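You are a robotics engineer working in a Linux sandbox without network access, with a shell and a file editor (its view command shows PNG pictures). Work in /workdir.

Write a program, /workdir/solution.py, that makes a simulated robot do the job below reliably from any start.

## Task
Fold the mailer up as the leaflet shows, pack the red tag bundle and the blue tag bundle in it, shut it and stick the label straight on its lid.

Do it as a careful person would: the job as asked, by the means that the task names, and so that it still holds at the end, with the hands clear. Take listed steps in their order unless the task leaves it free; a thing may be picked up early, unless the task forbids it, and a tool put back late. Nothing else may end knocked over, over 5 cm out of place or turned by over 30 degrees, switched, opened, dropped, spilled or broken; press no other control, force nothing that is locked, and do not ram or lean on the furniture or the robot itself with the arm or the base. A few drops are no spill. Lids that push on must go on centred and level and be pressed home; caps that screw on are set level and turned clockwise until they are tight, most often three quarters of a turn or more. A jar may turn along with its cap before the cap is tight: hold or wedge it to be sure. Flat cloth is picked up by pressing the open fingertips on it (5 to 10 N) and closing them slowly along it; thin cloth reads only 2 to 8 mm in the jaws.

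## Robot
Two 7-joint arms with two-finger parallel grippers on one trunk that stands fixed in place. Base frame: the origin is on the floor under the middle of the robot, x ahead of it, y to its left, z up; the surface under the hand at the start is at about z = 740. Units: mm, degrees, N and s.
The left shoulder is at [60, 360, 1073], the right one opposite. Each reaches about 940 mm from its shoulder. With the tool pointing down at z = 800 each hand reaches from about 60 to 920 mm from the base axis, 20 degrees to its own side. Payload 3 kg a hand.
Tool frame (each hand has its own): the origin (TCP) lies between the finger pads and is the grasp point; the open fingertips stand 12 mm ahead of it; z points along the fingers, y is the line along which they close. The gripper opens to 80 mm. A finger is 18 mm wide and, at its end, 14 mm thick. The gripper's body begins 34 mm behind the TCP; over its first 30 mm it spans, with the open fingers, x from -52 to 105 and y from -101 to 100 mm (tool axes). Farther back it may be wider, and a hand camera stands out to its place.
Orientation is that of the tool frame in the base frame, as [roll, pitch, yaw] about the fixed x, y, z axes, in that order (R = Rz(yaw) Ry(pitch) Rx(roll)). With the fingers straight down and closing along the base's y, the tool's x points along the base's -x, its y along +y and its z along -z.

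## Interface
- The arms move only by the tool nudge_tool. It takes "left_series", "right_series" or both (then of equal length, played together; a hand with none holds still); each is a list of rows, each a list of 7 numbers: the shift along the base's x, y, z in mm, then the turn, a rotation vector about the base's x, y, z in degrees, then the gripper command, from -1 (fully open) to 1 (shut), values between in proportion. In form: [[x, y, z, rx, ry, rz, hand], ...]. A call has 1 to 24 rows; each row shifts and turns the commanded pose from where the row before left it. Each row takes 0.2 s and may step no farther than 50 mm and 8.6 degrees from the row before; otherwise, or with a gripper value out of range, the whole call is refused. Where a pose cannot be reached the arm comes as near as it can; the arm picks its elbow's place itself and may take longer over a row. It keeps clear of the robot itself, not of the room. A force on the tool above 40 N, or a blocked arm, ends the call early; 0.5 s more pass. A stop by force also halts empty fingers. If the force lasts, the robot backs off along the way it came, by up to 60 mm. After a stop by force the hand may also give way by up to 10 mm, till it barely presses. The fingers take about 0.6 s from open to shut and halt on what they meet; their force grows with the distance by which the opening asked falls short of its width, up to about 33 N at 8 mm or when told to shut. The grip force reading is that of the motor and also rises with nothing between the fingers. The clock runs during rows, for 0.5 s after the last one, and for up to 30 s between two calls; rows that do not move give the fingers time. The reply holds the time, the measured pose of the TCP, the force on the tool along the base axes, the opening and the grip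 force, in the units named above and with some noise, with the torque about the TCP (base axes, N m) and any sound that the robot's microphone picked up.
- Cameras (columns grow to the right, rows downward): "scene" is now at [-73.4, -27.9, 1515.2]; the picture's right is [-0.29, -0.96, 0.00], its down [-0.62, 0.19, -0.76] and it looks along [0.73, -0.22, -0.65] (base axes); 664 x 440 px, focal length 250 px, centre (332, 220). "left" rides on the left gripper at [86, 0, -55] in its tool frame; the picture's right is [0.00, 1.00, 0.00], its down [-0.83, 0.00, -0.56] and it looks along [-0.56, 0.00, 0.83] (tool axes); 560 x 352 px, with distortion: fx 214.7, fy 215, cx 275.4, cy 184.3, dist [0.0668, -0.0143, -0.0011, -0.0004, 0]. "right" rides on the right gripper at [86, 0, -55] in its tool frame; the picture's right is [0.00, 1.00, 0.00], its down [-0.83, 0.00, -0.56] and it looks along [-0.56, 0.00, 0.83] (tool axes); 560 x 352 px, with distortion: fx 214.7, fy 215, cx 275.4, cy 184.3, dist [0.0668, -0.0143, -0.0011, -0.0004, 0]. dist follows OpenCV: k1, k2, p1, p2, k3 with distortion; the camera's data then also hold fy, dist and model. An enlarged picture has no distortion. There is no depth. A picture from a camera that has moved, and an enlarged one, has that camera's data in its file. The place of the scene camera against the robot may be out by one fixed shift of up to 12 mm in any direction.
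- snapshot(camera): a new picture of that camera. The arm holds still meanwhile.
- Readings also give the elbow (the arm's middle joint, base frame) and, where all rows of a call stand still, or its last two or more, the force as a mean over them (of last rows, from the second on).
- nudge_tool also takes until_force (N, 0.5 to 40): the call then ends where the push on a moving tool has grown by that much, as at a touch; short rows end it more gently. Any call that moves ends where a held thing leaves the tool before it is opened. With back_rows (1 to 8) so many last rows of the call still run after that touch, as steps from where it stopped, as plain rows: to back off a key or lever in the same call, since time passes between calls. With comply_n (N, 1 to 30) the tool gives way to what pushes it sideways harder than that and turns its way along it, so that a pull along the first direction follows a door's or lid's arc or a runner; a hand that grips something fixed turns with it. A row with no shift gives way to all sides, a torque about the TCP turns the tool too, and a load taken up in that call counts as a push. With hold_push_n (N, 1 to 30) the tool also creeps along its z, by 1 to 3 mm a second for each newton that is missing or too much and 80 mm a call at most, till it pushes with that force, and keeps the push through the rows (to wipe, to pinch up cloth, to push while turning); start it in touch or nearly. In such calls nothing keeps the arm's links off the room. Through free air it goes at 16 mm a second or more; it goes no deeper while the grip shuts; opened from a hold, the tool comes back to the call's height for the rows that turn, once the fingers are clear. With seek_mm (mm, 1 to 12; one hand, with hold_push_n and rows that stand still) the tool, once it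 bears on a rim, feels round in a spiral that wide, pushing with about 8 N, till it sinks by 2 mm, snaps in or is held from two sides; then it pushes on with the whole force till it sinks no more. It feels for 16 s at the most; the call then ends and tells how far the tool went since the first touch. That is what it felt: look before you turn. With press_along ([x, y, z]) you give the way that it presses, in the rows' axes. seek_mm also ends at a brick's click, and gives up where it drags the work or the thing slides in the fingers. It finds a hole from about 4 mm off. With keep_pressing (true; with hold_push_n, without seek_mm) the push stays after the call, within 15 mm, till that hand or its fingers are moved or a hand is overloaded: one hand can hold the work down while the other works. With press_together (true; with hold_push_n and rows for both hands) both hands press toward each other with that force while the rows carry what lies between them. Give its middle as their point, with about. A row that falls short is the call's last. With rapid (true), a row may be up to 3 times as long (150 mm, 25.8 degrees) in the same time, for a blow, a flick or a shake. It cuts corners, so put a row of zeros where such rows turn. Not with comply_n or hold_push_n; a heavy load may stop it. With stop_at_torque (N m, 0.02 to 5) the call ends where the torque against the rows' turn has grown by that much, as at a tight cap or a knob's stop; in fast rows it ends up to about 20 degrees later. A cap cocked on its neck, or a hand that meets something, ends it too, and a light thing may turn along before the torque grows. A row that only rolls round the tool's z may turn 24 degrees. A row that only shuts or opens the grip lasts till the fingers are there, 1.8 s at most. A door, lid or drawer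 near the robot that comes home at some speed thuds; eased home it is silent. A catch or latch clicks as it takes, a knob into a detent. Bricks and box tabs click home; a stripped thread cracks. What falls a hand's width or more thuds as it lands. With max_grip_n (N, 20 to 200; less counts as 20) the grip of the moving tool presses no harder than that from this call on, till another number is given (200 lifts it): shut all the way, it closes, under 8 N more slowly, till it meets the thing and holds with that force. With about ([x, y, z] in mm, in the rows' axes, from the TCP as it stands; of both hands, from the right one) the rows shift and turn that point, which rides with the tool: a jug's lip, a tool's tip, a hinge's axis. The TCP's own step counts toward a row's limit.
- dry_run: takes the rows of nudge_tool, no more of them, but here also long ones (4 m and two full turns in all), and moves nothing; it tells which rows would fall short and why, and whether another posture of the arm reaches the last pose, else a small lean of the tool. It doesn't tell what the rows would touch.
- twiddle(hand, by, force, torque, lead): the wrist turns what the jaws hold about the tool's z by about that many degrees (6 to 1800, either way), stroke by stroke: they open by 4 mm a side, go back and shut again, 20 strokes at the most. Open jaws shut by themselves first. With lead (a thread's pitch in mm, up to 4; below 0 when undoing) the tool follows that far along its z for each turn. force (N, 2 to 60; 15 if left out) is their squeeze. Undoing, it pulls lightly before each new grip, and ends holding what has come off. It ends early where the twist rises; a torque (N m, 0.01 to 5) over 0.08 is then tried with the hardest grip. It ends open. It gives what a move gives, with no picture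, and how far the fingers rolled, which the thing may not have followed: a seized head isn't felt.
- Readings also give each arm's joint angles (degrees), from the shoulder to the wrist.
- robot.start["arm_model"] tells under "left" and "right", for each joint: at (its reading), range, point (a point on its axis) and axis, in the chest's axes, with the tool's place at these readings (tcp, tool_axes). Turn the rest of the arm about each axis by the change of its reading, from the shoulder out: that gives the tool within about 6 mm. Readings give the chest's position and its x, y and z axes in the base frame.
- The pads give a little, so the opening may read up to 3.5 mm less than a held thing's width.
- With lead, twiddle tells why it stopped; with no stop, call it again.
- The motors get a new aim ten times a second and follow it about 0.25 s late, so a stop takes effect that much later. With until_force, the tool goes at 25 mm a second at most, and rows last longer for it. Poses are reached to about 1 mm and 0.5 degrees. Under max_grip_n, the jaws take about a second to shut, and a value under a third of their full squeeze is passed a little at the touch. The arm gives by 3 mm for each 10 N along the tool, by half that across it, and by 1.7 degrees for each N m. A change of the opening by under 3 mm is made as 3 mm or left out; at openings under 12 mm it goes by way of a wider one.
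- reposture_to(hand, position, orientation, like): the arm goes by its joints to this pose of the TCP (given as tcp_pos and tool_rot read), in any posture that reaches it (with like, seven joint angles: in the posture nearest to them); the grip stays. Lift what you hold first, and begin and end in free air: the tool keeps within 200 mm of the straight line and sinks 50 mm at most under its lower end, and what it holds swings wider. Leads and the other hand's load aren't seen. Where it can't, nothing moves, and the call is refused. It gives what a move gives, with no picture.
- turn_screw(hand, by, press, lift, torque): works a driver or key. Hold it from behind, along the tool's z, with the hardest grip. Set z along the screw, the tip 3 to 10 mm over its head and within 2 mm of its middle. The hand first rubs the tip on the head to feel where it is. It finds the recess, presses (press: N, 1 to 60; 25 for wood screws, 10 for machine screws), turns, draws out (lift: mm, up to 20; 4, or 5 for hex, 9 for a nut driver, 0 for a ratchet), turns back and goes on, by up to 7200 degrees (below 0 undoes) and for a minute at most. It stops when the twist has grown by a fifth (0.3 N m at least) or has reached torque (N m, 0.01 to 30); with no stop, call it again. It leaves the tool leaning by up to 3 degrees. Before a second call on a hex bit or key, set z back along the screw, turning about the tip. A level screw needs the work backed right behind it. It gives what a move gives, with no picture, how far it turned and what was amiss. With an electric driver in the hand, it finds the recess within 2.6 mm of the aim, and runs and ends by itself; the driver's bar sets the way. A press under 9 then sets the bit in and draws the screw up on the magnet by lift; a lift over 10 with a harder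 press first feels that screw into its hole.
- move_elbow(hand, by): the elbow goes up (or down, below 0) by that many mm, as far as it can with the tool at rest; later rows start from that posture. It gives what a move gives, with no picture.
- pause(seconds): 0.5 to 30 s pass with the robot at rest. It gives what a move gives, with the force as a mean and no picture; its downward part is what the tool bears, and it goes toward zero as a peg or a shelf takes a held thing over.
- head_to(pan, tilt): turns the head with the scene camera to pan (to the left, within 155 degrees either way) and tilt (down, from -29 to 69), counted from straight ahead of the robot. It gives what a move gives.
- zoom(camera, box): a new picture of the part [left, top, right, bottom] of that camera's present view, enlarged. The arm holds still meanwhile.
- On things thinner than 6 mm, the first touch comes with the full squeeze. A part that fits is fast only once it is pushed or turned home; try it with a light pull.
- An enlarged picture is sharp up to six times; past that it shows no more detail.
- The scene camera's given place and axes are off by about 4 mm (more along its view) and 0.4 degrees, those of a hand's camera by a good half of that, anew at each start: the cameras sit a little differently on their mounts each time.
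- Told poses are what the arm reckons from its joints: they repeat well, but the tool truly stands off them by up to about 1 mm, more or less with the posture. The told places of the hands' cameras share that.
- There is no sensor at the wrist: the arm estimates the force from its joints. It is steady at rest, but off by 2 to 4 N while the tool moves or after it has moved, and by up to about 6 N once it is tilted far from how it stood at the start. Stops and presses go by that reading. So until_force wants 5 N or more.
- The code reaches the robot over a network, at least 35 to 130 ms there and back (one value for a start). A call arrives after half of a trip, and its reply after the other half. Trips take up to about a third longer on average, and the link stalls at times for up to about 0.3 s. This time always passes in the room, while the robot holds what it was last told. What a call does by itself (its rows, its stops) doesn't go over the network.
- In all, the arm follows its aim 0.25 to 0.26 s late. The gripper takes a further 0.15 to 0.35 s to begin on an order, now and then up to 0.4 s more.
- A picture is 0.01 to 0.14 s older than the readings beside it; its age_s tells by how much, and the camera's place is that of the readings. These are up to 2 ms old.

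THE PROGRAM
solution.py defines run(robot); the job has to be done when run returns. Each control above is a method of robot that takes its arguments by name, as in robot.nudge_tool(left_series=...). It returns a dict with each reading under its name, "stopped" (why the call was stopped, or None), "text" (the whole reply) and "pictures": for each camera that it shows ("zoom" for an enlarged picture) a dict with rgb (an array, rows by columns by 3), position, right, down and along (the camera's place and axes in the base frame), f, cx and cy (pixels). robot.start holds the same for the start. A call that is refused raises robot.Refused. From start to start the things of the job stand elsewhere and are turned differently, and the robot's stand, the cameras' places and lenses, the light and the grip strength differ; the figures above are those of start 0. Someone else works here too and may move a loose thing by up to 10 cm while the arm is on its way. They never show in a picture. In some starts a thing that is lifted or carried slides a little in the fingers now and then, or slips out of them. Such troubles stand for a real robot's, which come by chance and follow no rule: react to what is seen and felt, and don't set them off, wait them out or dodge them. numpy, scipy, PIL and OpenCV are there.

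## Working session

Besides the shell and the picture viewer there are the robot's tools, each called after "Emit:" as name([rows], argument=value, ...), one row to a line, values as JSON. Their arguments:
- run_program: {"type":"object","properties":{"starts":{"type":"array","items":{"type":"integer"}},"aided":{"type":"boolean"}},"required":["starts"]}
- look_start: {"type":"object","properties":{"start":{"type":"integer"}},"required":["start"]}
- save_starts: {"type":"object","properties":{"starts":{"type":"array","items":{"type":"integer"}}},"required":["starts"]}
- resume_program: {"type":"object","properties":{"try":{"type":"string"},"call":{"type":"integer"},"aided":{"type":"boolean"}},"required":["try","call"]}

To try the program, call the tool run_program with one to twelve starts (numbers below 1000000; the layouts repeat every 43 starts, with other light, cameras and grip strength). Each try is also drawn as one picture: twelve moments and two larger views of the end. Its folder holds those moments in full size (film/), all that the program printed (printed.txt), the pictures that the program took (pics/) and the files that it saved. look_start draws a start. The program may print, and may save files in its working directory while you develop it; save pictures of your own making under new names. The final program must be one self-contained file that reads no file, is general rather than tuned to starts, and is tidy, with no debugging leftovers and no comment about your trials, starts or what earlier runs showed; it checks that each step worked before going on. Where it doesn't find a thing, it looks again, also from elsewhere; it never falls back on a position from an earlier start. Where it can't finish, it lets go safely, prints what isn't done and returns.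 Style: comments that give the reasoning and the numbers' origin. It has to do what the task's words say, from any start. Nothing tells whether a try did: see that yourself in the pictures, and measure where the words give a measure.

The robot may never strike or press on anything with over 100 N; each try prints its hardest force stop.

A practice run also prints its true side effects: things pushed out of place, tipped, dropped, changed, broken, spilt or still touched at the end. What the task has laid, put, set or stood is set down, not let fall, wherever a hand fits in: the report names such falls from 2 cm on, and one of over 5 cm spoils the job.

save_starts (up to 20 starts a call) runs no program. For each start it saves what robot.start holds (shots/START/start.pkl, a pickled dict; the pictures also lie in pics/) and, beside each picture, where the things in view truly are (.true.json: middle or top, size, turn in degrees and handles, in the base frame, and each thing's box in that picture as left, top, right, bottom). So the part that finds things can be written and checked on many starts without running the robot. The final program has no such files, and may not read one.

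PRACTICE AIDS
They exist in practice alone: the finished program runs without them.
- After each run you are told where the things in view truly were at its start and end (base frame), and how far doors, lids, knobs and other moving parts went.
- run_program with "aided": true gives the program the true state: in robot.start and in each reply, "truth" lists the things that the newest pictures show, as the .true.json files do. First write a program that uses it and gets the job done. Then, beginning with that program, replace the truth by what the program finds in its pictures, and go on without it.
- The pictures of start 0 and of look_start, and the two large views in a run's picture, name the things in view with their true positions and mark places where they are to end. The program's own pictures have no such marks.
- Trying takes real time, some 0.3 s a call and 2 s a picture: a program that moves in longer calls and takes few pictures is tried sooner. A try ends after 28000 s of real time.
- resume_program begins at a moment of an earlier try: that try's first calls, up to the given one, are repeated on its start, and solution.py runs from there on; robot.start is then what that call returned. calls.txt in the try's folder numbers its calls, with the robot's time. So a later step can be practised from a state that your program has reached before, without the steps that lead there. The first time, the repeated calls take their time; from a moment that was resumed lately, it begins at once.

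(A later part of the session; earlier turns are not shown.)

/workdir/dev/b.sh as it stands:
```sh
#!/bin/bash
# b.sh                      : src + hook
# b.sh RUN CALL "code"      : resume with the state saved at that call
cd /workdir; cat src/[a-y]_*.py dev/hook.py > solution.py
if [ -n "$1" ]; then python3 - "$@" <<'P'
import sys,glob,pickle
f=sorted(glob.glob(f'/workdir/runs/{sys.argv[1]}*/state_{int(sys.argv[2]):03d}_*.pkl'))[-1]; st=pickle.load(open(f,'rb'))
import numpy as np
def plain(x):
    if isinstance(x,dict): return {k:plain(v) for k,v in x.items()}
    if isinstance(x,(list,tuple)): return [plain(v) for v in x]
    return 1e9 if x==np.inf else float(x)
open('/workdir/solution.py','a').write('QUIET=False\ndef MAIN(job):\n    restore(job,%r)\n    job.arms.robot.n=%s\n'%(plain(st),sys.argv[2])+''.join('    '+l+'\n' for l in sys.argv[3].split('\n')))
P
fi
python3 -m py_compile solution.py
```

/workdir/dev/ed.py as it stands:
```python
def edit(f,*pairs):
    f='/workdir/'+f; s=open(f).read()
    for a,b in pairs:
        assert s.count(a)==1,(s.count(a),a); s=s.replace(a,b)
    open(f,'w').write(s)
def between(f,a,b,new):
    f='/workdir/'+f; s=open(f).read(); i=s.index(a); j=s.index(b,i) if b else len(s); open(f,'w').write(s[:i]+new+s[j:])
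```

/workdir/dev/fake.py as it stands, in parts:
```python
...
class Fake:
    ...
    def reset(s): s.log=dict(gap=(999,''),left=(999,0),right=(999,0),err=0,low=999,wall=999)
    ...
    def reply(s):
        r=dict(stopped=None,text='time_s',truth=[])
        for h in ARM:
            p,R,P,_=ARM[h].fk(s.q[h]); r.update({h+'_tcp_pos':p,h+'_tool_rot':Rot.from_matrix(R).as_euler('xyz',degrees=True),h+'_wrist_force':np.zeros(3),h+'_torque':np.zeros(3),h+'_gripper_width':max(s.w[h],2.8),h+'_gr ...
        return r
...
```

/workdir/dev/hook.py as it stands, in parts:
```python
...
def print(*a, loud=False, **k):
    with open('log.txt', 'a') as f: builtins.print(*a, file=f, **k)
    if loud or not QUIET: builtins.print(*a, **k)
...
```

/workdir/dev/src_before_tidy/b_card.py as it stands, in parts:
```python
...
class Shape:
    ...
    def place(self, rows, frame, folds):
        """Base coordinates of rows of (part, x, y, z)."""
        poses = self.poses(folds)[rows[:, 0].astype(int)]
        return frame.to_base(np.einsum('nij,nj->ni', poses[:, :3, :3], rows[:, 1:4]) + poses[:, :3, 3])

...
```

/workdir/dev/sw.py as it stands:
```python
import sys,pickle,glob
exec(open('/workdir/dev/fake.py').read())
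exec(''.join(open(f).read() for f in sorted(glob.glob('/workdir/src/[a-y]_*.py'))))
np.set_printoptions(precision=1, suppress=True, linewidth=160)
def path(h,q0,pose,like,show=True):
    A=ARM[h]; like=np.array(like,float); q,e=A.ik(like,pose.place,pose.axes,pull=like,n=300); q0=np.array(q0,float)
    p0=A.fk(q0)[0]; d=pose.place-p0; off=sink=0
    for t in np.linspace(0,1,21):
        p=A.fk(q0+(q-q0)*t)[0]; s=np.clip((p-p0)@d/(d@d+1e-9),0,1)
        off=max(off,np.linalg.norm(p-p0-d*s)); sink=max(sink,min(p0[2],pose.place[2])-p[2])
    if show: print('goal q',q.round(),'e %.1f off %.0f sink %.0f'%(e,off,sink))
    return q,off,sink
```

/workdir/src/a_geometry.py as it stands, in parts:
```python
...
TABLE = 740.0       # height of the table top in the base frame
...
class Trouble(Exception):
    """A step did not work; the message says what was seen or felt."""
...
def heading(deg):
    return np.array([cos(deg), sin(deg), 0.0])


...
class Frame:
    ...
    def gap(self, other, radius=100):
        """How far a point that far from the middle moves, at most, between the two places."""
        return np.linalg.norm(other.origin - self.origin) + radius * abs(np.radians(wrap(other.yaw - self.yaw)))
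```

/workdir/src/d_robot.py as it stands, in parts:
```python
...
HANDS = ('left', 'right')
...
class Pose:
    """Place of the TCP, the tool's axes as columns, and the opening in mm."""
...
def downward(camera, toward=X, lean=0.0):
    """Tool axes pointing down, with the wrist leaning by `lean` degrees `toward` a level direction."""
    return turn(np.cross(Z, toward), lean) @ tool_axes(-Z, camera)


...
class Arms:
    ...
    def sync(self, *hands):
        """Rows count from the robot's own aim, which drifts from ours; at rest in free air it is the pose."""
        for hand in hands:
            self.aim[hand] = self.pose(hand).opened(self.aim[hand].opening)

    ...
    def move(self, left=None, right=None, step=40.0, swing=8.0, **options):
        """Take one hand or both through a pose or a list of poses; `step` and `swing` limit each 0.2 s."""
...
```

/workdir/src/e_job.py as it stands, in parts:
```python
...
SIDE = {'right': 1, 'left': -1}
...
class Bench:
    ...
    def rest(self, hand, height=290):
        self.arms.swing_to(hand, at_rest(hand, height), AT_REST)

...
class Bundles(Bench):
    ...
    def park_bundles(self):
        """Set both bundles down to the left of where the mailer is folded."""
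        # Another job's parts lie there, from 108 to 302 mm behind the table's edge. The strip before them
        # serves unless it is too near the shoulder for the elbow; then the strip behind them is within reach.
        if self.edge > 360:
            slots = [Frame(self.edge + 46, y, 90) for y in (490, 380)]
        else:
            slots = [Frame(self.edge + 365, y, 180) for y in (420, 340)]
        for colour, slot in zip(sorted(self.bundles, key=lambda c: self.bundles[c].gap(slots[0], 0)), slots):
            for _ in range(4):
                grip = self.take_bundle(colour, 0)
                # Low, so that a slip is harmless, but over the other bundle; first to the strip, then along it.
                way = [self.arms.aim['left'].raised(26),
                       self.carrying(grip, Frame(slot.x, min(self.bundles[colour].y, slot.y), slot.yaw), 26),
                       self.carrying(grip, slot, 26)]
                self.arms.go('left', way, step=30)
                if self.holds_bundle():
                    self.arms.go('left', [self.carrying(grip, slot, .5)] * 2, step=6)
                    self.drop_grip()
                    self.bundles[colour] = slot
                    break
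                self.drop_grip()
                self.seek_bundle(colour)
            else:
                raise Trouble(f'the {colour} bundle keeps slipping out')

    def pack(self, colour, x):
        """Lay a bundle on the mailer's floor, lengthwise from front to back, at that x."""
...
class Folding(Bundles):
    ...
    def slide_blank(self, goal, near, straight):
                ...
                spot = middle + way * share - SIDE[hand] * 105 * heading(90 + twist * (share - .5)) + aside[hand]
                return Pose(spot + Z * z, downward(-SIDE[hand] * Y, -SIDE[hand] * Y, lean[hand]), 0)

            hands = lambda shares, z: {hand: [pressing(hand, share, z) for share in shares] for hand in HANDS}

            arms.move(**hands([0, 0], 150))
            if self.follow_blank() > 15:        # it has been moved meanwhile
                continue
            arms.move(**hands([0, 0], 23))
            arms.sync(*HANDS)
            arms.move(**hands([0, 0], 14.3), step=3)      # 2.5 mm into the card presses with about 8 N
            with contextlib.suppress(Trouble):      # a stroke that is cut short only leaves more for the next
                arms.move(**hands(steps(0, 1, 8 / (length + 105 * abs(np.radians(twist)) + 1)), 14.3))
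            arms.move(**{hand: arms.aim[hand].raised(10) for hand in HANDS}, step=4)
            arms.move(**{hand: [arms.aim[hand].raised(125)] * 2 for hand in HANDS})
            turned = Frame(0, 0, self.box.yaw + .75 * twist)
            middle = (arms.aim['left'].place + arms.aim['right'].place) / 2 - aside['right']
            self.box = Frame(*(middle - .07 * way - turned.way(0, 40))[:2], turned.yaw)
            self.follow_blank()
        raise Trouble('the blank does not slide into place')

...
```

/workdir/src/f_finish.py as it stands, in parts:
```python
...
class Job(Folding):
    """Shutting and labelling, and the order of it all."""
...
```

Emit:
run_program(starts=[215,217,262,263,265,268], aided=true)

```text
start 215: the program ran to its end; ended at 727 s after 355 calls; force stops 0; side effects: none; picture: runs/216_start215/film.png
truly, at the start (base frame, mm): mailer middle [629.0, 4.0, 741.0], turned -129.0 degrees; red tag bundle middle [679.0, 325.0, 748.0], turned 60.0 degrees; mailer inside top [632.0, 1.0, 743.0], turned -129.0 degrees; blue tag bundle middle [569.0, 293.0, 748.0], turned 33.0 degrees; label middle [594.0, -340.0, 815.0], turned -71.0 degrees; label feeder middle [632.0, -327.0, 777.0], turned -71.0 degrees; mailer right inner wall middle [516.0, -137.0, 741.0], turned to 0.0 degrees (shut 90.0, open 0.0); mailer right wall top middle [536.0, -112.0, 741.0], turned to 0.0 degrees (shut 90.0, open 0.0); mailer right back ear middle [624.0, -132.0, 741.0], turned to 0.0 degrees (shut 90.0, open 0.0); mailer right outer wall middle [556.0, -88.0, 741.0], turned to -0.0 degrees (shut 90.0, open 0.0); head plate middle [590.0, 497.0, 758.0], turned 0.0 degrees; mailer right lid wing middle [696.0, -176.0, 741.0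], turned to 0.0 degrees (shut 90.0, open 0.0); mailer right front ear middle [498.0, -30.0, 741.0], turned to -0.0 degrees (shut 90.0, open 0.0); plate rest middle [590.0, 536.0, 746.0], turned -90.0 degrees; mailer left front ear middle [634.0, 139.0, 741.0], turned to -0.0 degrees (shut 90.0, open 0.0); mailer back wall middle [694.0, -48.0, 741.0], turned to -0.0 degrees (shut 90.0, open 0.0)
truly, at the end (base frame, mm): mailer middle [605.0, -62.0, 741.0], turned -109.0 degrees; red tag bundle middle [601.0, -91.0, 751.0], turned 162.0 degrees; mailer inside top [609.0, -64.0, 743.0], turned -109.0 degrees; blue tag bundle middle [620.0, -35.0, 751.0], turned -18.0 degrees; label middle [599.0, -79.0, 798.0], turned -109.0 degrees; head plate middle [590.0, 497.0, 758.0], turned 0.0 degrees; label feeder middle [632.0, -327.0, 777.0], turned -71.0 degrees; plate rest middle [590.0, 536.0, 746.0], turned -90.0 degrees; stripper plate middle [590.0, 575.0, 756.0], turned 0.0 degrees; mailer right wall top middle [578.0, -143.0, 799.0], turned to 89.6 degrees (shut 90.0, open 0.0); mailer right outer wall middle [577.0, -146.0, 770.0], turned to 89.5 degrees (shut 90.0, open 0.0); mailer right front ear middle [549.0, -133.0, 769.0], turned to 89.5 degrees (shut 90.0, open 0.0); mailer right lid wing middle [581.0, -136.0, 775.0], turned to 88.9 degrees (shut 90.0, open 0.0); mailer right inner wall middle [579.0, -139.0, 771.0], turned to 89.7 degrees (shut 90.0, open 0.0); mailer right back ear middle [606.0, -152.0, 768.0], turned to 89.5 degrees (shut 90.0, open 0.0); punch block middle [625.0, 670.0, 762.0], turned -90.0 degrees
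truly, parts that move: mailer right inner wall turns from 90 (shut) to 0 (open) degrees: 0 at the start, -1.2 to 101.7 on the way, 89.7 at the end; mailer right wall top turns from 90 (shut) to 0 (open) degrees: 0 at the start, -1.5 to 97.7 on the way, 89.6 at the end; mailer right back ear turns from 90 (shut) to 0 (open) degrees: 0 at the start, -8 to 132.9 on the way, 89.5 at the end; mailer right outer wall turns from 90 (shut) to 0 (open) degrees: -0 at the start, -5 to 90.4 on the way, 89.5 at the end; mailer right lid wing turns from 90 (shut) to 0 (open) degrees: 0 at the start, -1.4 to 156.5 on the way, 88.9 at the end; mailer right front ear turns from 90 (shut) to 0 (open) degrees: -0 at the start, -69.9 to 144.5 on the way, 89.5 at the end; mailer left front ear turns from 90 (shut) to 0 (open) degrees: -0 at the start, -69.9 to 153.9 on the way, 89.5 at the end; mailer back wall turns from 90 (shut) to 0 (open) degrees: -0 at the start, -0 to 91.3 on the way, 91 at the end
END lid 91.5 label 18.3,-1.2,-0.4 [796.0, 800.0]

start 217: the program ran to its end; ended at 718 s after 340 calls; force stops 0; side effects: none; picture: runs/216_start217/film.png
truly, at the start (base frame, mm): mailer middle [529.0, -86.0, 741.0], turned -103.0 degrees; red tag bundle middle [472.0, 291.0, 748.0], turned -146.0 degrees; mailer inside top [533.0, -87.0, 743.0], turned -103.0 degrees; blue tag bundle middle [621.0, 186.0, 748.0], turned -72.0 degrees; label middle [677.0, -467.0, 815.0], turned -72.0 degrees; mailer left inner wall middle [570.0, 90.0, 741.0], turned to 0.0 degrees (shut 90.0, open 0.0); mailer left front ear middle [474.0, 38.0, 741.0], turned to -0.0 degrees (shut 90.0, open 0.0); mailer left wall top middle [563.0, 59.0, 741.0], turned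 to 0.0 degrees (shut 90.0, open 0.0); mailer right back ear middle [583.0, -210.0, 741.0], turned to 0.0 degrees (shut 90.0, open 0.0); mailer right wall top middle [495.0, -231.0, 741.0], turned to 0.0 degrees (shut 90.0, open 0.0); mailer right inner wall middle [488.0, -261.0, 741.0], turned to 0.0 degrees (shut 90.0, open 0.0); mailer right outer wall middle [502.0, -200.0, 741.0], turned to -0.0 degrees (shut 90.0, open 0.0); mailer left outer wall middle [555.0, 28.0, 741.0], turned to -0.0 degrees (shut 90.0, open 0.0); mailer right lid wing middle [666.0, -219.0, 741.0], turned to 0.0 degrees (shut 90.0, open 0.0); mailer back wall middle [609.0, -105.0, 741.0], turned to -0.0 degrees (shut 90.0, open 0.0); mailer right front ear middle [425.0, -173.0, 741.0], turned to -0.0 degrees (shut 90.0, open 0.0)
truly, at the end (base frame, mm): mailer middle [602.0, -57.0, 741.0], turned -113.0 degrees; red tag bundle middle [594.0, -86.0, 751.0], turned 157.0 degrees; mailer inside top [606.0, -59.0, 743.0], turned -113.0 degrees; blue tag bundle middle [618.0, -31.0, 751.0], turned -23.0 degrees; label middle [595.0, -78.0, 798.0], turned -114.0 degrees; head plate middle [590.0, 447.0, 758.0], turned 0.0 degrees; stripper plate middle [590.0, 525.0, 756.0], turned 0.0 degrees; plate rest middle [590.0, 486.0, 746.0], turned -90.0 degrees; hole punch middle [625.0, 620.0, 770.0], turned -90.0 degrees; mailer right wall top middle [569.0, -136.0, 799.0], turned to 90.0 degrees (shut 90.0, open 0.0); punch block middle [625.0, 620.0, 762.0], turned -90.0 degrees; stop pin middle [670.0, 620.0, 788.0], turned -90.0 degrees; mailer right outer wall middle [567.0, -139.0, 770.0], turned to 89.5 degrees (shut 90.0, open 0.0); label feeder middle [716.0, -455.0, 777.0], turned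 -73.0 degrees; mailer right lid wing middle [573.0, -129.0, 775.0], turned to 88.9 degrees (shut 90.0, open 0.0); mailer right front ear middle [541.0, -124.0, 769.0], turned to 89.5 degrees (shut 90.0, open 0.0)
truly, parts that move: mailer left inner wall turns from 90 (shut) to 0 (open) degrees: 0 at the start, -2.8 to 98.8 on the way, 89.1 at the end; mailer left front ear turns from 90 (shut) to 0 (open) degrees: -0 at the start, -71.2 to 155.5 on the way, 89.5 at the end; mailer left wall top turns from 90 (shut) to 0 (open) degrees: 0 at the start, -3.3 to 99.4 on the way, 90.1 at the end; mailer right back ear turns from 90 (shut) to 0 (open) degrees: 0 at the start, -8 to 128.7 on the way, 89.5 at the end; mailer right wall top turns from 90 (shut) to 0 (open) degrees: 0 at the start, -2.4 to 95.6 on the way, 90 at the end; mailer right inner wall turns from 90 (shut) to 0 (open) degrees: 0 at the start, -1.9 to 101 on the way, 89.3 at the end; mailer right outer wall turns from 90 (shut) to 0 (open) degrees: -0 at the start, -5.5 to 90.4 on the way, 89.5 at the end; mailer left outer wall turns from 90 (shut) to 0 (open) degrees: -0 at the start, -6.6 to 90.5 on the way, 89.5 at the end
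END lid 91.5 label 22.5,0.9,-0.9 [796.0, 800.0]

start 262: the program ran to its end; ended at 819 s after 395 calls; force stops 1, the hardest at 40 N; side effects: none; picture: runs/216_start262/film.png
truly, at the start (base frame, mm): mailer middle [590.0, -105.0, 741.0], turned -78.0 degrees; red tag bundle middle [648.0, 121.0, 748.0], turned 127.0 degrees; mailer inside top [594.0, -104.0, 743.0], turned -78.0 degrees; blue tag bundle middle [782.0, 101.0, 748.0], turned -89.0 degrees; label middle [657.0, -557.0, 815.0], turned -91.0 degrees; mailer right front ear middle [533.0, -228.0, 741.0], turned to -0.0 degrees (shut 90.0, open 0.0); mailer front wall middle [510.0, -122.0, 741.0], turned to 0.0 degrees (shut 90.0, open 0.0); mailer right outer wall middle [614.0, -219.0, 741.0], turned to -0.0 degrees (shut 90.0, open 0.0); mailer right wall top middle [621.0, -251.0, 741.0], turned to 0.0 degrees (shut 90.0, open 0.0); mailer right inner wall middle [628.0, -281.0, 741.0], turned to 0.0 degrees (shut 90.0, open 0.0); hole punch middle [635.0, 520.0, 770.0], turned -90.0 degrees; mailer left front ear middle [488.0, -16.0, 741.0], turned to -0.0 degrees (shut 90.0, open 0.0); mailer right back ear middle [692.0, -194.0, 741.0], turned to 0.0 degrees (shut 90.0, open 0.0); hole punch middle [680.0, 520.0, 770.0], turned -90.0 degrees; mailer back wall middle [671.0, -88.0, 741.0], turned to -0.0 degrees (shut 90.0, open 0.0); mailer left outer wall middle [566.0, 10.0, 741.0], turned to -0.0 degrees (shut 90.0, open 0.0)
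truly, at the end (base frame, mm): mailer middle [597.0, -57.0, 741.0], turned -108.0 degrees; red tag bundle middle [589.0, -88.0, 751.0], turned 162.0 degrees; mailer inside top [601.0, -58.0, 743.0], turned -108.0 degrees; blue tag bundle middle [607.0, -36.0, 751.0], turned -18.0 degrees; label middle [590.0, -77.0, 798.0], turned -107.0 degrees; hole punch middle [635.0, 520.0, 770.0], turned -90.0 degrees; hole punch middle [680.0, 520.0, 770.0], turned -90.0 degrees; mailer right wall top middle [570.0, -138.0, 799.0], turned to 87.1 degrees (shut 90.0, open 0.0); stripper plate middle [690.0, 425.0, 756.0], turned 0.0 degrees; hole punch middle [725.0, 520.0, 770.0], turned -90.0 degrees; mailer right outer wall middle [569.0, -141.0, 770.0], turned to 89.5 degrees (shut 90.0, open 0.0); mailer right lid wing middle [574.0, -130.0, 775.0], turned to 88.9 degrees (shut 90.0, open 0.0); mailer right inner wall middle [572.0, -134.0, 771.0], turned to 92.2 degrees (shut 90.0, open 0.0); plate rest middle [690.0, 386.0, 746.0], turned -90.0 degrees; head plate middle [690.0, 347.0, 758.0], turned 0.0 degrees; punch block middle [725.0, 520.0, 762.0], turned -90.0 degrees
truly, parts that move: mailer right front ear turns from 90 (shut) to 0 (open) degrees: -0 at the start, -65.2 to 142.6 on the way, 89.5 at the end; mailer front wall turns from 90 (shut) to 0 (open) degrees: 0 at the start, 0 to 159.3 on the way, 89.4 at the end; mailer right outer wall turns from 90 (shut) to 0 (open) degrees: -0 at the start, -5.1 to 90.4 on the way, 89.5 at the end; mailer right wall top turns from 90 (shut) to 0 (open) degrees: 0 at the start, -2.1 to 93.1 on the way, 87.1 at the end; mailer right inner wall turns from 90 (shut) to 0 (open) degrees: 0 at the start, -1.7 to 102.5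 on the way, 92.2 at the end; mailer left front ear turns from 90 (shut) to 0 (open) degrees: -0 at the start, -65.2 to 150.4 on the way, 89.5 at the end; mailer right back ear turns from 90 (shut) to 0 (open) degrees: 0 at the start, -8.3 to 130.6 on the way, 89.5 at the end; mailer back wall turns from 90 (shut) to 0 (open) degrees: -0 at the start, -0 to 91.3 on the way, 91 at the end
   !78 right hand out of reach, approached as far as the arm can: row 1
   !201 row 10 (left hand): F passed its limit at 40 N (the readings are from after the stop); 
END lid 91.5 label 21.2,-0.5,1.0 [796.0, 800.0]

start 263: the program ran to its end; ended at 760 s after 363 calls; force stops 1, the hardest at 40 N; side effects: none; picture: runs/216_start263/film.png
truly, at the start (base frame, mm): mailer middle [506.0, -82.0, 741.0], turned -97.0 degrees; red tag bundle middle [572.0, 227.0, 748.0], turned -21.0 degrees; mailer inside top [510.0, -83.0, 743.0], turned -97.0 degrees; blue tag bundle middle [689.0, 254.0, 748.0], turned -158.0 degrees; label middle [613.0, -294.0, 815.0], turned -110.0 degrees; label feeder middle [651.0, -307.0, 777.0], turned -110.0 degrees; mailer left inner wall middle [529.0, 96.0, 741.0], turned to 0.0 degrees (shut 90.0, open 0.0); mailer left wall top middle [525.0, 65.0, 741.0], turned to 0.0 degrees (shut 90.0, open 0.0); mailer right back ear middle [572.0, -201.0, 741.0], turned to 0.0 degrees (shut 90.0, open 0.0); mailer right inner wall middle [482.0, -261.0, 741.0], turned to 0.0 degrees (shut 90.0, open 0.0); mailer right lid wing middle [656.0, -201.0, 741.0], turned to 0.0 degrees (shut 90.0, open 0.0); mailer left outer wall middle [521.0, 34.0, 741.0], turned to -0.0 degrees (shut 90.0, open 0.0); mailer left back ear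 middle [600.0, 15.0, 741.0], turned to 0.0 degrees (shut 90.0, open 0.0); mailer right wall top middle [487.0, -230.0, 741.0], turned to 0.0 degrees (shut 90.0, open 0.0); mailer right outer wall middle [491.0, -198.0, 741.0], turned to -0.0 degrees (shut 90.0, open 0.0); mailer left lid wing middle [681.0, -7.0, 741.0], turned to 0.0 degrees (shut 90.0, open 0.0)
truly, at the end (base frame, mm): mailer middle [606.0, -26.0, 741.0], turned -110.0 degrees; red tag bundle middle [600.0, -57.0, 751.0], turned -20.0 degrees; mailer inside top [610.0, -28.0, 743.0], turned -110.0 degrees; blue tag bundle middle [621.0, 0.0, 751.0], turned 160.0 degrees; label middle [600.0, -47.0, 798.0], turned -110.0 degrees; head plate middle [590.0, 497.0, 758.0], turned 0.0 degrees; plate rest middle [590.0, 536.0, 746.0], turned -90.0 degrees; stripper plate middle [590.0, 575.0, 756.0], turned 0.0 degrees; label feeder middle [651.0, -307.0, 777.0], turned -110.0 degrees; mailer right wall top middle [578.0, -107.0, 799.0], turned to 89.4 degrees (shut 90.0, open 0.0); punch block middle [625.0, 670.0, 762.0], turned -90.0 degrees; mailer right outer wall middle [577.0, -110.0, 770.0], turned to 89.5 degrees (shut 90.0, open 0.0); mailer right lid wing middle [581.0, -99.0, 775.0], turned to 88.9 degrees (shut 90.0, open 0.0); mailer right inner wall middle [579.0, -103.0, 771.0], turned to 89.9 degrees (shut 90.0, open 0.0); stop pin middle [715.0, 670.0, 788.0], turned -90.0 degrees; mailer lid middle [607.0, -26.0, 796.0], turned to 91.5 degrees (shut 90.0, open 0.0)
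truly, parts that move: mailer left inner wall turns from 90 (shut) to 0 (open) degrees: 0 at the start, -1.9 to 109 on the way, 87.1 at the end; mailer left wall top turns from 90 (shut) to 0 (open) degrees: 0 at the start, -2.3 to 99.3 on the way, 92.2 at the end; mailer right back ear turns from 90 (shut) to 0 (open) degrees: 0 at the start, -6.7 to 126.8 on the way, 89.5 at the end; mailer right inner wall turns from 90 (shut) to 0 (open) degrees: 0 at the start, -1.7 to 101.8 on the way, 89.9 at the end; mailer right lid wing turns from 90 (shut) to 0 (open) degrees: 0 at the start, -1.3 to 155.1 on the way, 88.9 at the end; mailer left outer wall turns from 90 (shut) to 0 (open) degrees: -0 at the start, -5.6 to 90.4 on the way, 89.5 at the end; mailer left back ear turns from 90 (shut) to 0 (open) degrees: 0 at the start, -1.2 to 131.9 on the way, 89.5 at the end; mailer right wall top turns from 90 (shut) to 0 (open) degrees: 0 at the start, -2.1 to 92.5 on the way, 89.4 at the end
END lid 91.5 label 22.1,0.5,-0.4 [796.0, 800.0]

start 265: the program ran to its end; ended at 76 s after 48 calls; force stops 0; side effects: none; picture: runs/216_start265/film.png
truly, at the start (base frame, mm): mailer middle [459.0, -136.0, 741.0], turned -71.0 degrees; red tag bundle middle [502.0, 280.0, 748.0], turned -11.0 degrees; mailer inside top [463.0, -135.0, 743.0], turned -71.0 degrees; blue tag bundle middle [687.0, 122.0, 748.0], turned -141.0 degrees; label middle [555.0, -459.0, 815.0], turned -71.0 degrees; mailer left lid wing middle [584.0, 9.0, 741.0], turned to 0.0 degrees (shut 90.0, open 0.0); mailer left back ear middle [502.0, -7.0, 741.0], turned to 0.0 degrees (shut 90.0, open 0.0); mailer left inner wall middle [402.0, 35.0, 741.0], turned to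 0.0 degrees (shut 90.0, open 0.0); mailer left wall top middle [412.0, 5.0, 741.0], turned to 0.0 degrees (shut 90.0, open 0.0); mailer left outer wall middle [422.0, -25.0, 741.0], turned to -0.0 degrees (shut 90.0, open 0.0); mailer lid middle [614.0, -84.0, 741.0], turned to -0.0 degrees (shut 90.0, open 0.0); mailer back wall middle [538.0, -110.0, 741.0], turned to -0.0 degrees (shut 90.0, open 0.0); mailer tuck flap middle [687.0, -59.0, 741.0], turned to -0.0 degrees (shut 90.0, open 0.0); mailer right wall top middle [506.0, -277.0, 741.0], turned to 0.0 degrees (shut 90.0, open 0.0); mailer right outer wall middle [496.0, -247.0, 741.0], turned to -0.0 degrees (shut 90.0, open 0.0); mailer right inner wall middle [516.0, -307.0, 741.0], turned to 0.0 degrees (shut 90.0, open 0.0)
truly, at the end (base frame, mm): mailer middle [437.0, 31.0, 742.0], turned -74.0 degrees; red tag bundle middle [706.0, 421.0, 748.0], turned 1.0 degrees; mailer inside top [441.0, 32.0, 743.0], turned -74.0 degrees; blue tag bundle middle [708.0, 340.0, 748.0], turned 0.0 degrees; label middle [555.0, -459.0, 815.0], turned -71.0 degrees; mailer right outer wall middle [469.0, -82.0, 742.0], turned to 0.0 degrees (shut 90.0, open 0.0); mailer left back ear middle [485.0, 157.0, 742.0], turned to 0.0 degrees (shut 90.0, open 0.0); mailer right back ear middle [545.0, -52.0, 742.0], turned to 0.1 degrees (shut 90.0, open 0.0); mailer left outer wall middle [405.0, 143.0, 742.0], turned to 0.0 degrees (shut 90.0, open 0.0); mailer right wall top middle [478.0, -113.0, 742.0], turned to 0.0 degrees (shut 90.0, open 0.0); mailer left wall top middle [396.0, 174.0, 742.0], turned to 0.0 degrees (shut 90.0, open 0.0); mailer right inner wall middle [486.0, -143.0, 742.0], turned to 0.0 degrees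 (shut 90.0, open 0.0); mailer left inner wall middle [388.0, 204.0, 742.0], turned to 0.0 degrees (shut 90.0, open 0.0); mailer right front ear middle [389.0, -96.0, 742.0], turned to 0.1 degrees (shut 90.0, open 0.0); mailer back wall middle [516.0, 53.0, 742.0], turned to 0.0 degrees (shut 90.0, open 0.0); mailer left lid wing middle [568.0, 170.0, 742.0], turned to 0.0 degrees (shut 90.0, open 0.0)
truly, parts that move: mailer left lid wing turns from 90 (shut) to 0 (open) degrees: 0 at the start, 0 to 0 on the way, 0 at the end; mailer left back ear turns from 90 (shut) to 0 (open) degrees: 0 at the start, 0 to 0 on the way, 0 at the end; mailer left inner wall turns from 90 (shut) to 0 (open) degrees: 0 at the start, 0 to 0 on the way, 0 at the end; mailer left wall top turns from 90 (shut) to 0 (open) degrees: 0 at the start, 0 to 0 on the way, 0 at the end; mailer left outer wall turns from 90 (shut) to 0 (open) degrees: -0 at the start, -0 to -0 on the way, 0 at the end; mailer lid turns from 90 (shut) to 0 (open) degrees: -0 at the start, -0 to -0 on the way, -0 at the end; mailer back wall turns from 90 (shut) to 0 (open) degrees: -0 at the start, -0 to -0 on the way, 0 at the end; mailer tuck flap turns from 90 (shut) to 0 (open) degrees: -0 at the start, -0 to -0 on the way, -0 at the end
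   !45 left hand out of reach, approached as far as the arm can: row 4 (row 4: the arm would meet the other arm; short by 12.0 mm and 0.0 degrees)
TROUBLE 45 the left and right hand stopped: out of reach [('get_hold', 1196), ('bring_to_edge', 1144), ('slide_blank', 1111)]
left [-104.5   41.6   34.5] [-0.7 -0.8 -0.8] 0.0 [-124.  -24.  160.  143.   62.   18. -112.]
right [102.8  32.7  22.3] [ 2.2  0.6 -2.6] 0.0 [ 28.  31.   8. 131.  44.  13. -98.]

start 268: the program ran to its end; ended at 774 s after 374 calls; force stops 4, the hardest at 40 N; side effects: none; picture: runs/216_start268/film.png
truly, at the start (base frame, mm): mailer middle [591.0, -193.0, 741.0], turned -83.0 degrees; red tag bundle middle [522.0, 95.0, 748.0], turned -54.0 degrees; mailer inside top [595.0, -193.0, 743.0], turned -83.0 degrees; blue tag bundle middle [682.0, 113.0, 748.0], turned -79.0 degrees; label middle [638.0, -460.0, 815.0], turned -109.0 degrees; label feeder middle [677.0, -473.0, 777.0], turned -109.0 degrees; mailer right inner wall middle [612.0, -372.0, 741.0], turned to 0.0 degrees (shut 90.0, open 0.0); mailer right wall top middle [609.0, -341.0, 741.0], turned to 0.0 degrees (shut 90.0, open 0.0); mailer right front ear middle [523.0, -311.0, 741.0], turned to -0.0 degrees (shut 90.0, open 0.0); mailer right outer wall middle [605.0, -309.0, 741.0], turned to -0.0 degrees (shut 90.0, open 0.0); mailer left inner wall middle [569.0, -14.0, 741.0], turned to 0.0 degrees (shut 90.0, open 0.0); mailer right back ear middle [684.0, -291.0, 741.0], turned to 0.0 degrees (shut 90.0, open 0.0); mailer left wall top middle [573.0, -45.0, 741.0], turned to 0.0 degrees (shut 90.0, open 0.0); mailer front wall middle [509.0, -203.0, 741.0], turned to 0.0 degrees (shut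 90.0, open 0.0); mailer left outer wall middle [577.0, -77.0, 741.0], turned to -0.0 degrees (shut 90.0, open 0.0); mailer left front ear middle [497.0, -95.0, 741.0], turned to -0.0 degrees (shut 90.0, open 0.0)
truly, at the end (base frame, mm): mailer middle [608.0, -62.0, 741.0], turned -112.0 degrees; red tag bundle middle [599.0, -93.0, 751.0], turned -24.0 degrees; mailer inside top [612.0, -64.0, 743.0], turned -112.0 degrees; blue tag bundle middle [623.0, -37.0, 751.0], turned -20.0 degrees; label middle [601.0, -81.0, 798.0], turned -112.0 degrees; hole punch middle [585.0, 570.0, 770.0], turned -90.0 degrees; hole punch middle [630.0, 570.0, 770.0], turned -90.0 degrees; stripper plate middle [640.0, 475.0, 756.0], turned 0.0 degrees; head plate middle [640.0, 397.0, 758.0], turned 0.0 degrees; plate rest middle [640.0, 436.0, 746.0], turned -90.0 degrees; hole punch middle [675.0, 570.0, 770.0], turned -90.0 degrees; mailer right wall top middle [576.0, -141.0, 799.0], turned to 90.3 degrees (shut 90.0, open 0.0); label feeder middle [677.0, -473.0, 777.0], turned -109.0 degrees; punch block middle [675.0, 570.0, 762.0], turned -90.0 degrees; stop pin middle [720.0, 570.0, 788.0], turned -90.0 degrees; mailer right outer wall middle [575.0, -144.0, 770.0], turned to 89.5 degrees (shut 90.0, open 0.0)
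truly, parts that move: mailer right inner wall turns from 90 (shut) to 0 (open) degrees: 0 at the start, -1.5 to 100.1 on the way, 89 at the end; mailer right wall top turns from 90 (shut) to 0 (open) degrees: 0 at the start, -1.9 to 98.3 on the way, 90.3 at the end; mailer right front ear turns from 90 (shut) to 0 (open) degrees: -0 at the start, -70.7 to 145.9 on the way, 89.5 at the end; mailer right outer wall turns from 90 (shut) to 0 (open) degrees: -0 at the start, -4.8 to 90.4 on the way, 89.5 at the end; mailer left inner wall turns from 90 (shut) to 0 (open) degrees: 0 at the start, -1.4 to 111.6 on the way, 89.2 at the end; mailer right back ear turns from 90 (shut) to 0 (open) degrees: 0 at the start, -6.9 to 132.4 on the way, 89.5 at the end; mailer left wall top turns from 90 (shut) to 0 (open) degrees: 0 at the start, -1.8 to 99.2 on the way, 90.1 at the end; mailer front wall turns from 90 (shut) to 0 (open) degrees: 0 at the start, 0 to 160.7 on the way, 89.4 at the end
   !215 row 5 (left hand): F passed its limit at 40 N (the readings are from after the stop); 
   !216 row 4 (left hand): F passed its limit at 40 N (the readings are from after the stop); 
   !217 row 5 (left hand): F passed its limit at 40 N (the readings are from after the stop); 
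END lid 91.5 label 20.6,-0.2,0.3 [796.0, 800.0]
```

```bash
cd /workdir; cat runs/216_start265/log.txt | cut -c1-200; cat runs/216_start265/calls.txt | sed -n '25,48p' | tr '\n' ';'; echo; sed -n '/^2[01][0-9] \|!2[01]\|  2[012][0-9]\|TAB/p' runs/216_start268/log.txt | cut -c1-170 | tail -22; cat runs/216_start268/calls.txt | sed -n '208,222p' | tr '\n' ';'
```

```text
9 survey edge 341 leaf 777 m:-2.6,-3.7,0.3 l:-4.2,-4.8,0.2 r:1.9,0.2,-0.0 b:-0.5,0.5,0.3
  15 take_bundle r -0.1,-0.9,1.0 w37.6
  25 take_bundle b -1.9,1.9,-0.1 w37.6
30 park_bundles
  33 follow_blank (458.8, -135.5) turned -71.9 d6 0.5,0.0,0.9
  41 follow_blank (435.9, 31.4) turned -74.7 d53 0.7,1.0,0.7
  44 follow_blank (437.3, 29.7) turned -74.0 d3 -1.3,0.1,-0.0
   !45 left hand out of reach, approached as far as the arm can: row 4 (row 4: the arm would meet the other arm; short by 12.0 mm and 0.0 degrees)
TROUBLE 45 the left and right hand stopped: out of reach [('get_hold', 1196), ('bring_to_edge', 1144), ('slide_blank', 1111)]
left [-104.5   41.6   34.5] [-0.7 -0.8 -0.8] 0.0 [-124.  -24.  160.  143.   62.   18. -112.]
right [102.8  32.7  22.3] [ 2.2  0.6 -2.6] 0.0 [ 28.  31.   8. 131.  44.  13. -98.]



25 42.1 s nudge_tool;26 47.5 s nudge_tool;27 48.7 s nudge_tool;28 50.5 s nudge_tool;29 52.3 s nudge_tool;30 53.7 s nudge_tool;31 56.9 s nudge_tool;32 57.0 s snapshot;33 57.1 s snapshot;34 58.9 s nudge_tool;35 60.3 s nudge_tool;36 65.7 s nudge_tool;37 67.1 s nudge_tool;38 68.3 s nudge_tool;39 70.1 s nudge_tool;40 70.2 s snapshot;41 70.3 s snapshot;42 72.4 s nudge_tool;43 72.5 s snapshot;44 72.7 s snapshot;45 75.8 s nudge_tool;46 75.9 s snapshot;47 76.2 s snapshot;48 76.3 s snapshot;
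  TAB r 10.2 z29.3 e0.3 F [-1.3 -3.1 -1.5] w10.7 O89.7 T80.2 I100.1 tab82.0 b90.1 f88.1 l2.2
204 lift_flap l
  206 measure l err -0.6,-0.2,-0.2 n176 b0.00 LO~46 | BW=89 LOW=44 L=3 RBE=90 RIW=89 RWT=90
206 raise_side l [-0.7 -3.9  0.4]
212 roll_side l
  TAB l 10.2 z28.7 e-0.3 F [ 1.2 -1.   0.9] w10.4 O89.9 T70.2 I108.4 tab80.6 b89.7 f89.9 l3.0
   !215 row 5 (left hand): F passed its limit at 40 N (the readings are from after the stop); 
   !216 row 4 (left hand): F passed its limit at 40 N (the readings are from after the stop); 
   !217 row 5 (left hand): F passed its limit at 40 N (the readings are from after the stop); 
  TAB l 0.0 z28.6 e-0.4 F [-0.   0.1 -0.1] w9.2 O90.1 T68.4 I111.6 tab82.1 b90.0 f89.9 l3.2
  228 measure l err -0.9,-0.7,-0.1 n145 b0.00  | LBE=90 LFE=90 LIW=89 LOW=90 LWT=90 RBE=90 RWT=90
208 421.8 s nudge_tool;209 427.2 s nudge_tool;210 428.0 s nudge_tool;211 430.8 s nudge_tool;212 432.4 s nudge_tool;213 436.4 s nudge_tool;214 436.5 s snapshot;215 437.9 s nudge_tool;216 439.2 s nudge_tool;217 440.8 s nudge_tool;218 442.3 s nudge_tool;219 445.9 s nudge_tool;220 446.1 s snapshot;221 448.8 s nudge_tool;222 451.3 s nudge_tool;
```

View /workdir/runs/216_start265/p_end_scene.png

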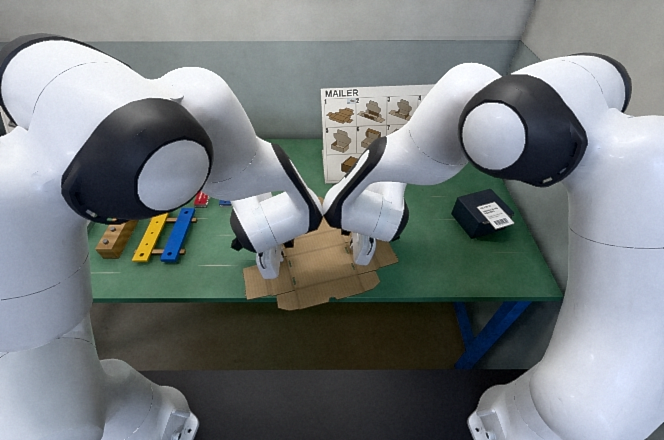

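```bash
cd /workdir; cat > /tmp/t3.py <<'P'
exec(open('/workdir/dev/sw.py').read())
ql=np.array([-124,-24,160,143,62,18,-112.]); qr=np.array([28,31,8,131,44,13,-98.])
print('actual',gap(ql,0,qr,0),ARM['left'].fk(ql)[2][[3,4]],ARM['right'].fk(qr)[2][[3,4]])
def hands(mid,twist,share,z,lean):
    return {h:Pose(mid-SIDE[h]*105*heading(90+twist*(share-.5))+Z*z,downward(-SIDE[h]*Y,-SIDE[h]*Y,lean[h]),0) for h in HANDS}
for lean in ({'left':10,'right':16},{'left':6,'right':6},{'left':10,'right':25},):
  print(lean)
  for x in (420,450,480,520,600):
    row=[]
    for y in (-150,-50,30,90):
      for tw in (-50,0,50):
        f=Fake(); job=Job(f); a=job.arms
        job.rest('left'); job.rest('right'); f.reset()
        for z in (150,14): a.move(**hands(np.array([x,y,TABLE]),tw,0,z,lean))
        row.append('%3.0f'%f.log['gap'][0])
      row.append('|')
    print(x,*row, f.q['left'].round(), f.q['right'].round())
P
python3 /tmp/t3.py
```

```text
actual (np.float64(56.41241979861783), 'wrist/wrist') [[ 194.9  210.6 1330.1]
 [ 363.3  142.5  981.9]] [[ 260.2 -240.5 1301.8]
 [ 409.3 -107.1  963.8]]
{'left': 10, 'right': 16}
420  96 103 101 | 101 105  77 |  69  68  59 |  63  81  98 | [  14.   25.   12.  145.   36.    7. -102.] [ 26.  31.  25. 142.  44.  -2. -87.]
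450  97 105 105 | 107 108  81 |  92  88  80 |  78  96 111 | [ 12.  27.  11. 141.  28.   9. -96.] [ 25.  31.  22. 139.  35.   0. -82.]
480  99 109 106 | 113 114  88 | 108 103  97 |  95 109 121 | [ 10.  29.  10. 136.  22.  12. -92.] [ 23.  33.  20. 136.  28.   3. -78.]
520 103 117 107 | 120 122 101 | 122 118 114 | 112 122 127 | [  8.  33.  10. 129.  15.  16. -88.] [ 21.  35.  19. 130.  20.   7. -74.]
600 114 134 117 | 131 136 123 | 132 135 132 | 132 137 132 | [  5.  41.  10. 113.   7.  25. -83.] [ 17.  41.  17. 117.  10.  15. -70.]
{'left': 6, 'right': 6}
420  69  81  80 | 109 120 115 | 115 120 114 | 102 114  91 | [ 15.  25.   9. 146.  16.   7. -83.] [ 33.  28.  12. 142. -10.   7. -37.]
450  76  96  92 | 109 120 115 | 115 120 114 | 115 120  95 | [ 13.  27.   8. 142.  11.  10. -80.] [ 30.  30.  12. 138. -10.   9. -39.]
480  81 106 104 | 109 120 115 | 115 120 114 | 115 120  98 | [ 11.  29.   8. 136.   7.  13. -79.] [ 27.  32.  13. 134. -10.  12. -42.]
520  85 115 113 | 110 120 115 | 115 120 114 | 115 120 100 | [  9.  33.   9. 129.   4.  17. -77.] [ 24.  35.  14. 128. -11.  15. -45.]
600  91 120 115 | 111 120 115 | 115 120 114 | 115 120 102 | [  6.  41.  10. 113.  -1.  26. -76.] [ 19.  41.  15. 114. -12.  23. -49.]
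{'left': 10, 'right': 25}
420 131 139 131 | 131 139 113 |  94  92  78 |  53  61  58 | [  14.   25.   12.  145.   36.    7. -102.] [  39.   29.   13.  134.  100.   10. -140.]
450 131 139 133 | 131 140 113 | 109 102  84 |  72  76  69 | [ 12.  27.  11. 141.  28.   9. -96.] [  31.   31.   18.  132.   90.    8. -133.]
480 131 139 134 | 131 141 113 | 120 109  90 |  91  91  81 | [ 10.  29.  10. 136.  22.  12. -92.] [  24.   34.   22.  130.   77.    7. -125.]
520 131 141 138 | 133 143 115 | 132 119  99 | 113 110 100 | [  8.  33.  10. 129.  15.  16. -88.] [  19.   36.   23.  127.   60.    7. -113.]
600 134 148 135 | 142 148 124 | 142 138 123 | 139 136 131 | [  5.  41.  10. 113.   7.  25. -83.] [ 14.  42.  21. 117.  36.  13. -96.]
```

```bash
cd /workdir; python3 - <<'P'
exec(open('dev/ed.py').read())
edit('src/e_job.py',('''            arms.move(**hands([0, 0], 23))
            arms.sync(*HANDS)
''','''            try:
                arms.move(**hands([0, 0], 23))
            except Trouble:     # elbows that have wandered inward bring the wrists together
                arms.move(**hands([0], 150))
                for hand in HANDS:
                    self.rest(hand)
                continue
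            arms.sync(*HANDS)
'''),('''                raise Trouble(f'the {colour} bundle keeps slipping out')
''','''                raise Trouble(f'the {colour} bundle keeps slipping out')
        self.rest('left')
'''))
P
cat >> dev/hook.py <<'P'
def trace_q(job):
    f = job.arms.move
    def w(*a, **k):
        try: f(*a, **k)
        finally:
            if job.arms.aim['right'].place[2] < TABLE + 16: print('Q', *[np.round(job.arms.reply[h + '_joint angles']).astype(int).tolist() for h in HANDS], loud=True)
    job.arms.move = w
P
dev/b.sh 216_start265 30 "job.rest('left'); trace_q(job); job.bring_to_edge()"
```

```text
(no output)
```

Emit:
resume_program(try="runs/216_start265", call=30, aided=true)

```text
start 265: the program ran to its end; ended at 84 s after 22 calls; force stops 0; side effects: none; picture: runs/217_start265/film.png
truly, at the start (base frame, mm): mailer middle [459.0, -136.0, 741.0], turned -71.0 degrees; red tag bundle middle [502.0, 280.0, 748.0], turned -11.0 degrees; mailer inside top [463.0, -135.0, 743.0], turned -71.0 degrees; blue tag bundle middle [687.0, 122.0, 748.0], turned -141.0 degrees; label middle [555.0, -459.0, 815.0], turned -71.0 degrees; mailer left lid wing middle [584.0, 9.0, 741.0], turned to 0.0 degrees (shut 90.0, open 0.0); mailer left back ear middle [502.0, -7.0, 741.0], turned to 0.0 degrees (shut 90.0, open 0.0); mailer left inner wall middle [402.0, 35.0, 741.0], turned to 0.0 degrees (shut 90.0, open 0.0); mailer left wall top middle [412.0, 5.0, 741.0], turned to 0.0 degrees (shut 90.0, open 0.0); mailer left outer wall middle [422.0, -25.0, 741.0], turned to -0.0 degrees (shut 90.0, open 0.0); mailer lid middle [614.0, -84.0, 741.0], turned to -0.0 degrees (shut 90.0, open 0.0); mailer back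 wall middle [538.0, -110.0, 741.0], turned to -0.0 degrees (shut 90.0, open 0.0); mailer tuck flap middle [687.0, -59.0, 741.0], turned to -0.0 degrees (shut 90.0, open 0.0); mailer right wall top middle [506.0, -277.0, 741.0], turned to 0.0 degrees (shut 90.0, open 0.0); mailer right outer wall middle [496.0, -247.0, 741.0], turned to -0.0 degrees (shut 90.0, open 0.0); mailer right inner wall middle [516.0, -307.0, 741.0], turned to 0.0 degrees (shut 90.0, open 0.0)
truly, at the end (base frame, mm): mailer middle [413.0, 99.0, 742.0], turned -94.0 degrees; red tag bundle middle [706.0, 421.0, 748.0], turned 1.0 degrees; mailer inside top [417.0, 99.0, 743.0], turned -94.0 degrees; blue tag bundle middle [708.0, 340.0, 748.0], turned 0.0 degrees; label middle [555.0, -459.0, 815.0], turned -71.0 degrees; mailer left back ear middle [502.0, 201.0, 742.0], turned to 0.0 degrees (shut 90.0, open 0.0); mailer right outer wall middle [404.0, -18.0, 741.0], turned to -0.0 degrees (shut 90.0, open 0.0); mailer right back ear middle [486.0, -15.0, 742.0], turned to 0.0 degrees (shut 90.0, open 0.0); mailer right wall top middle [402.0, -49.0, 742.0], turned to 0.0 degrees (shut 90.0, open 0.0); mailer left outer wall middle [422.0, 216.0, 742.0], turned to -0.0 degrees (shut 90.0, open 0.0); mailer left wall top middle [425.0, 247.0, 742.0], turned to 0.1 degrees (shut 90.0, open 0.0); mailer right inner wall middle [399.0, -81.0, 742.0], turned to -0.0 degrees (shut 90.0, open 0.0); mailer left inner wall middle [427.0, 279.0, 742.0], turned to 0.0 degrees (shut 90.0, open 0.0); mailer left lid wing middle [584.0, 184.0, 742.0], turned to 0.0 degrees (shut 90.0, open 0.0); mailer right front ear middle [324.0, -3.0, 742.0], turned to 0.0 degrees (shut 90.0, open 0.0); mailer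 back wall middle [496.0, 93.0, 741.0], turned to 0.0 degrees (shut 90.0, open 0.0)
truly, parts that move: mailer left lid wing turns from 90 (shut) to 0 (open) degrees: 0 at the start, 0 to 0 on the way, 0 at the end; mailer left back ear turns from 90 (shut) to 0 (open) degrees: 0 at the start, 0 to 0 on the way, 0 at the end; mailer left inner wall turns from 90 (shut) to 0 (open) degrees: 0 at the start, 0 to 0 on the way, 0 at the end; mailer left wall top turns from 90 (shut) to 0 (open) degrees: 0 at the start, 0 to 0.1 on the way, 0.1 at the end; mailer left outer wall turns from 90 (shut) to 0 (open) degrees: -0 at the start, -0 to -0 on the way, -0 at the end; mailer lid turns from 90 (shut) to 0 (open) degrees: -0 at the start, -0 to -0 on the way, -0 at the end; mailer back wall turns from 90 (shut) to 0 (open) degrees: -0 at the start, -0 to -0 on the way, 0 at the end; mailer tuck flap turns from 90 (shut) to 0 (open) degrees: -0 at the start, -0 to -0 on the way, -0 at the end
  34 follow_blank (458.6, -135.4) turned -72.0 d6 0.7,0.2,1.0
Q [16, 30, 14, 134, 9, 12, -71] [17, 30, 12, 135, 44, 11, -106]
Q [-24, 22, 26, 154, 8, 6, -98] [48, 39, 4, 117, 35, 14, -73]
  42 follow_blank (424.6, 63.7) turned -76.2 d22 1.0,1.2,1.2
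  45 follow_blank (426.3, 62.1) turned -75.3 d4 -0.9,-0.1,0.3
Q [-4, 26, 23, 151, -10, 2, -64] [36, 33, 4, 128, 50, 13, -99]
Q [-10, 28, 24, 146, -11, 6, -68] [39, 31, 9, 133, 54, 8, -97]
  52 follow_blank (413.3, 98.8) turned -94.4 d4 -0.2,-0.3,0.4
52 bring_to_edge
```

```bash
cd /workdir; cat > /tmp/t4.py <<'P'
exec(open('/workdir/dev/sw.py').read())
for l,r in (([16, 30, 14, 134, 9, 12, -71],[17, 30, 12, 135, 44, 11, -106]),([-24, 22, 26, 154, 8, 6, -98],[48, 39, 4, 117, 35, 14, -73]),([-4, 26, 23, 151, -10, 2, -64],[36, 33, 4, 128, 50, 13, -99]),([-10, 28, 24, 146, -11, 6, -68],[39, 31, 9, 133, 54, 8, -97])): print(gap(np.array(l,float),0,np.array(r,float),0))
P
python3 /tmp/t4.py; dev/b.sh
```

```text
(np.float64(117.59738922435815), 'wrist/wrist')
(np.float64(115.813323968838), 'wrist/wrist')
(np.float64(132.0534480746981), 'flange/wrist')
(np.float64(121.5635294207697), 'wrist/wrist')
```

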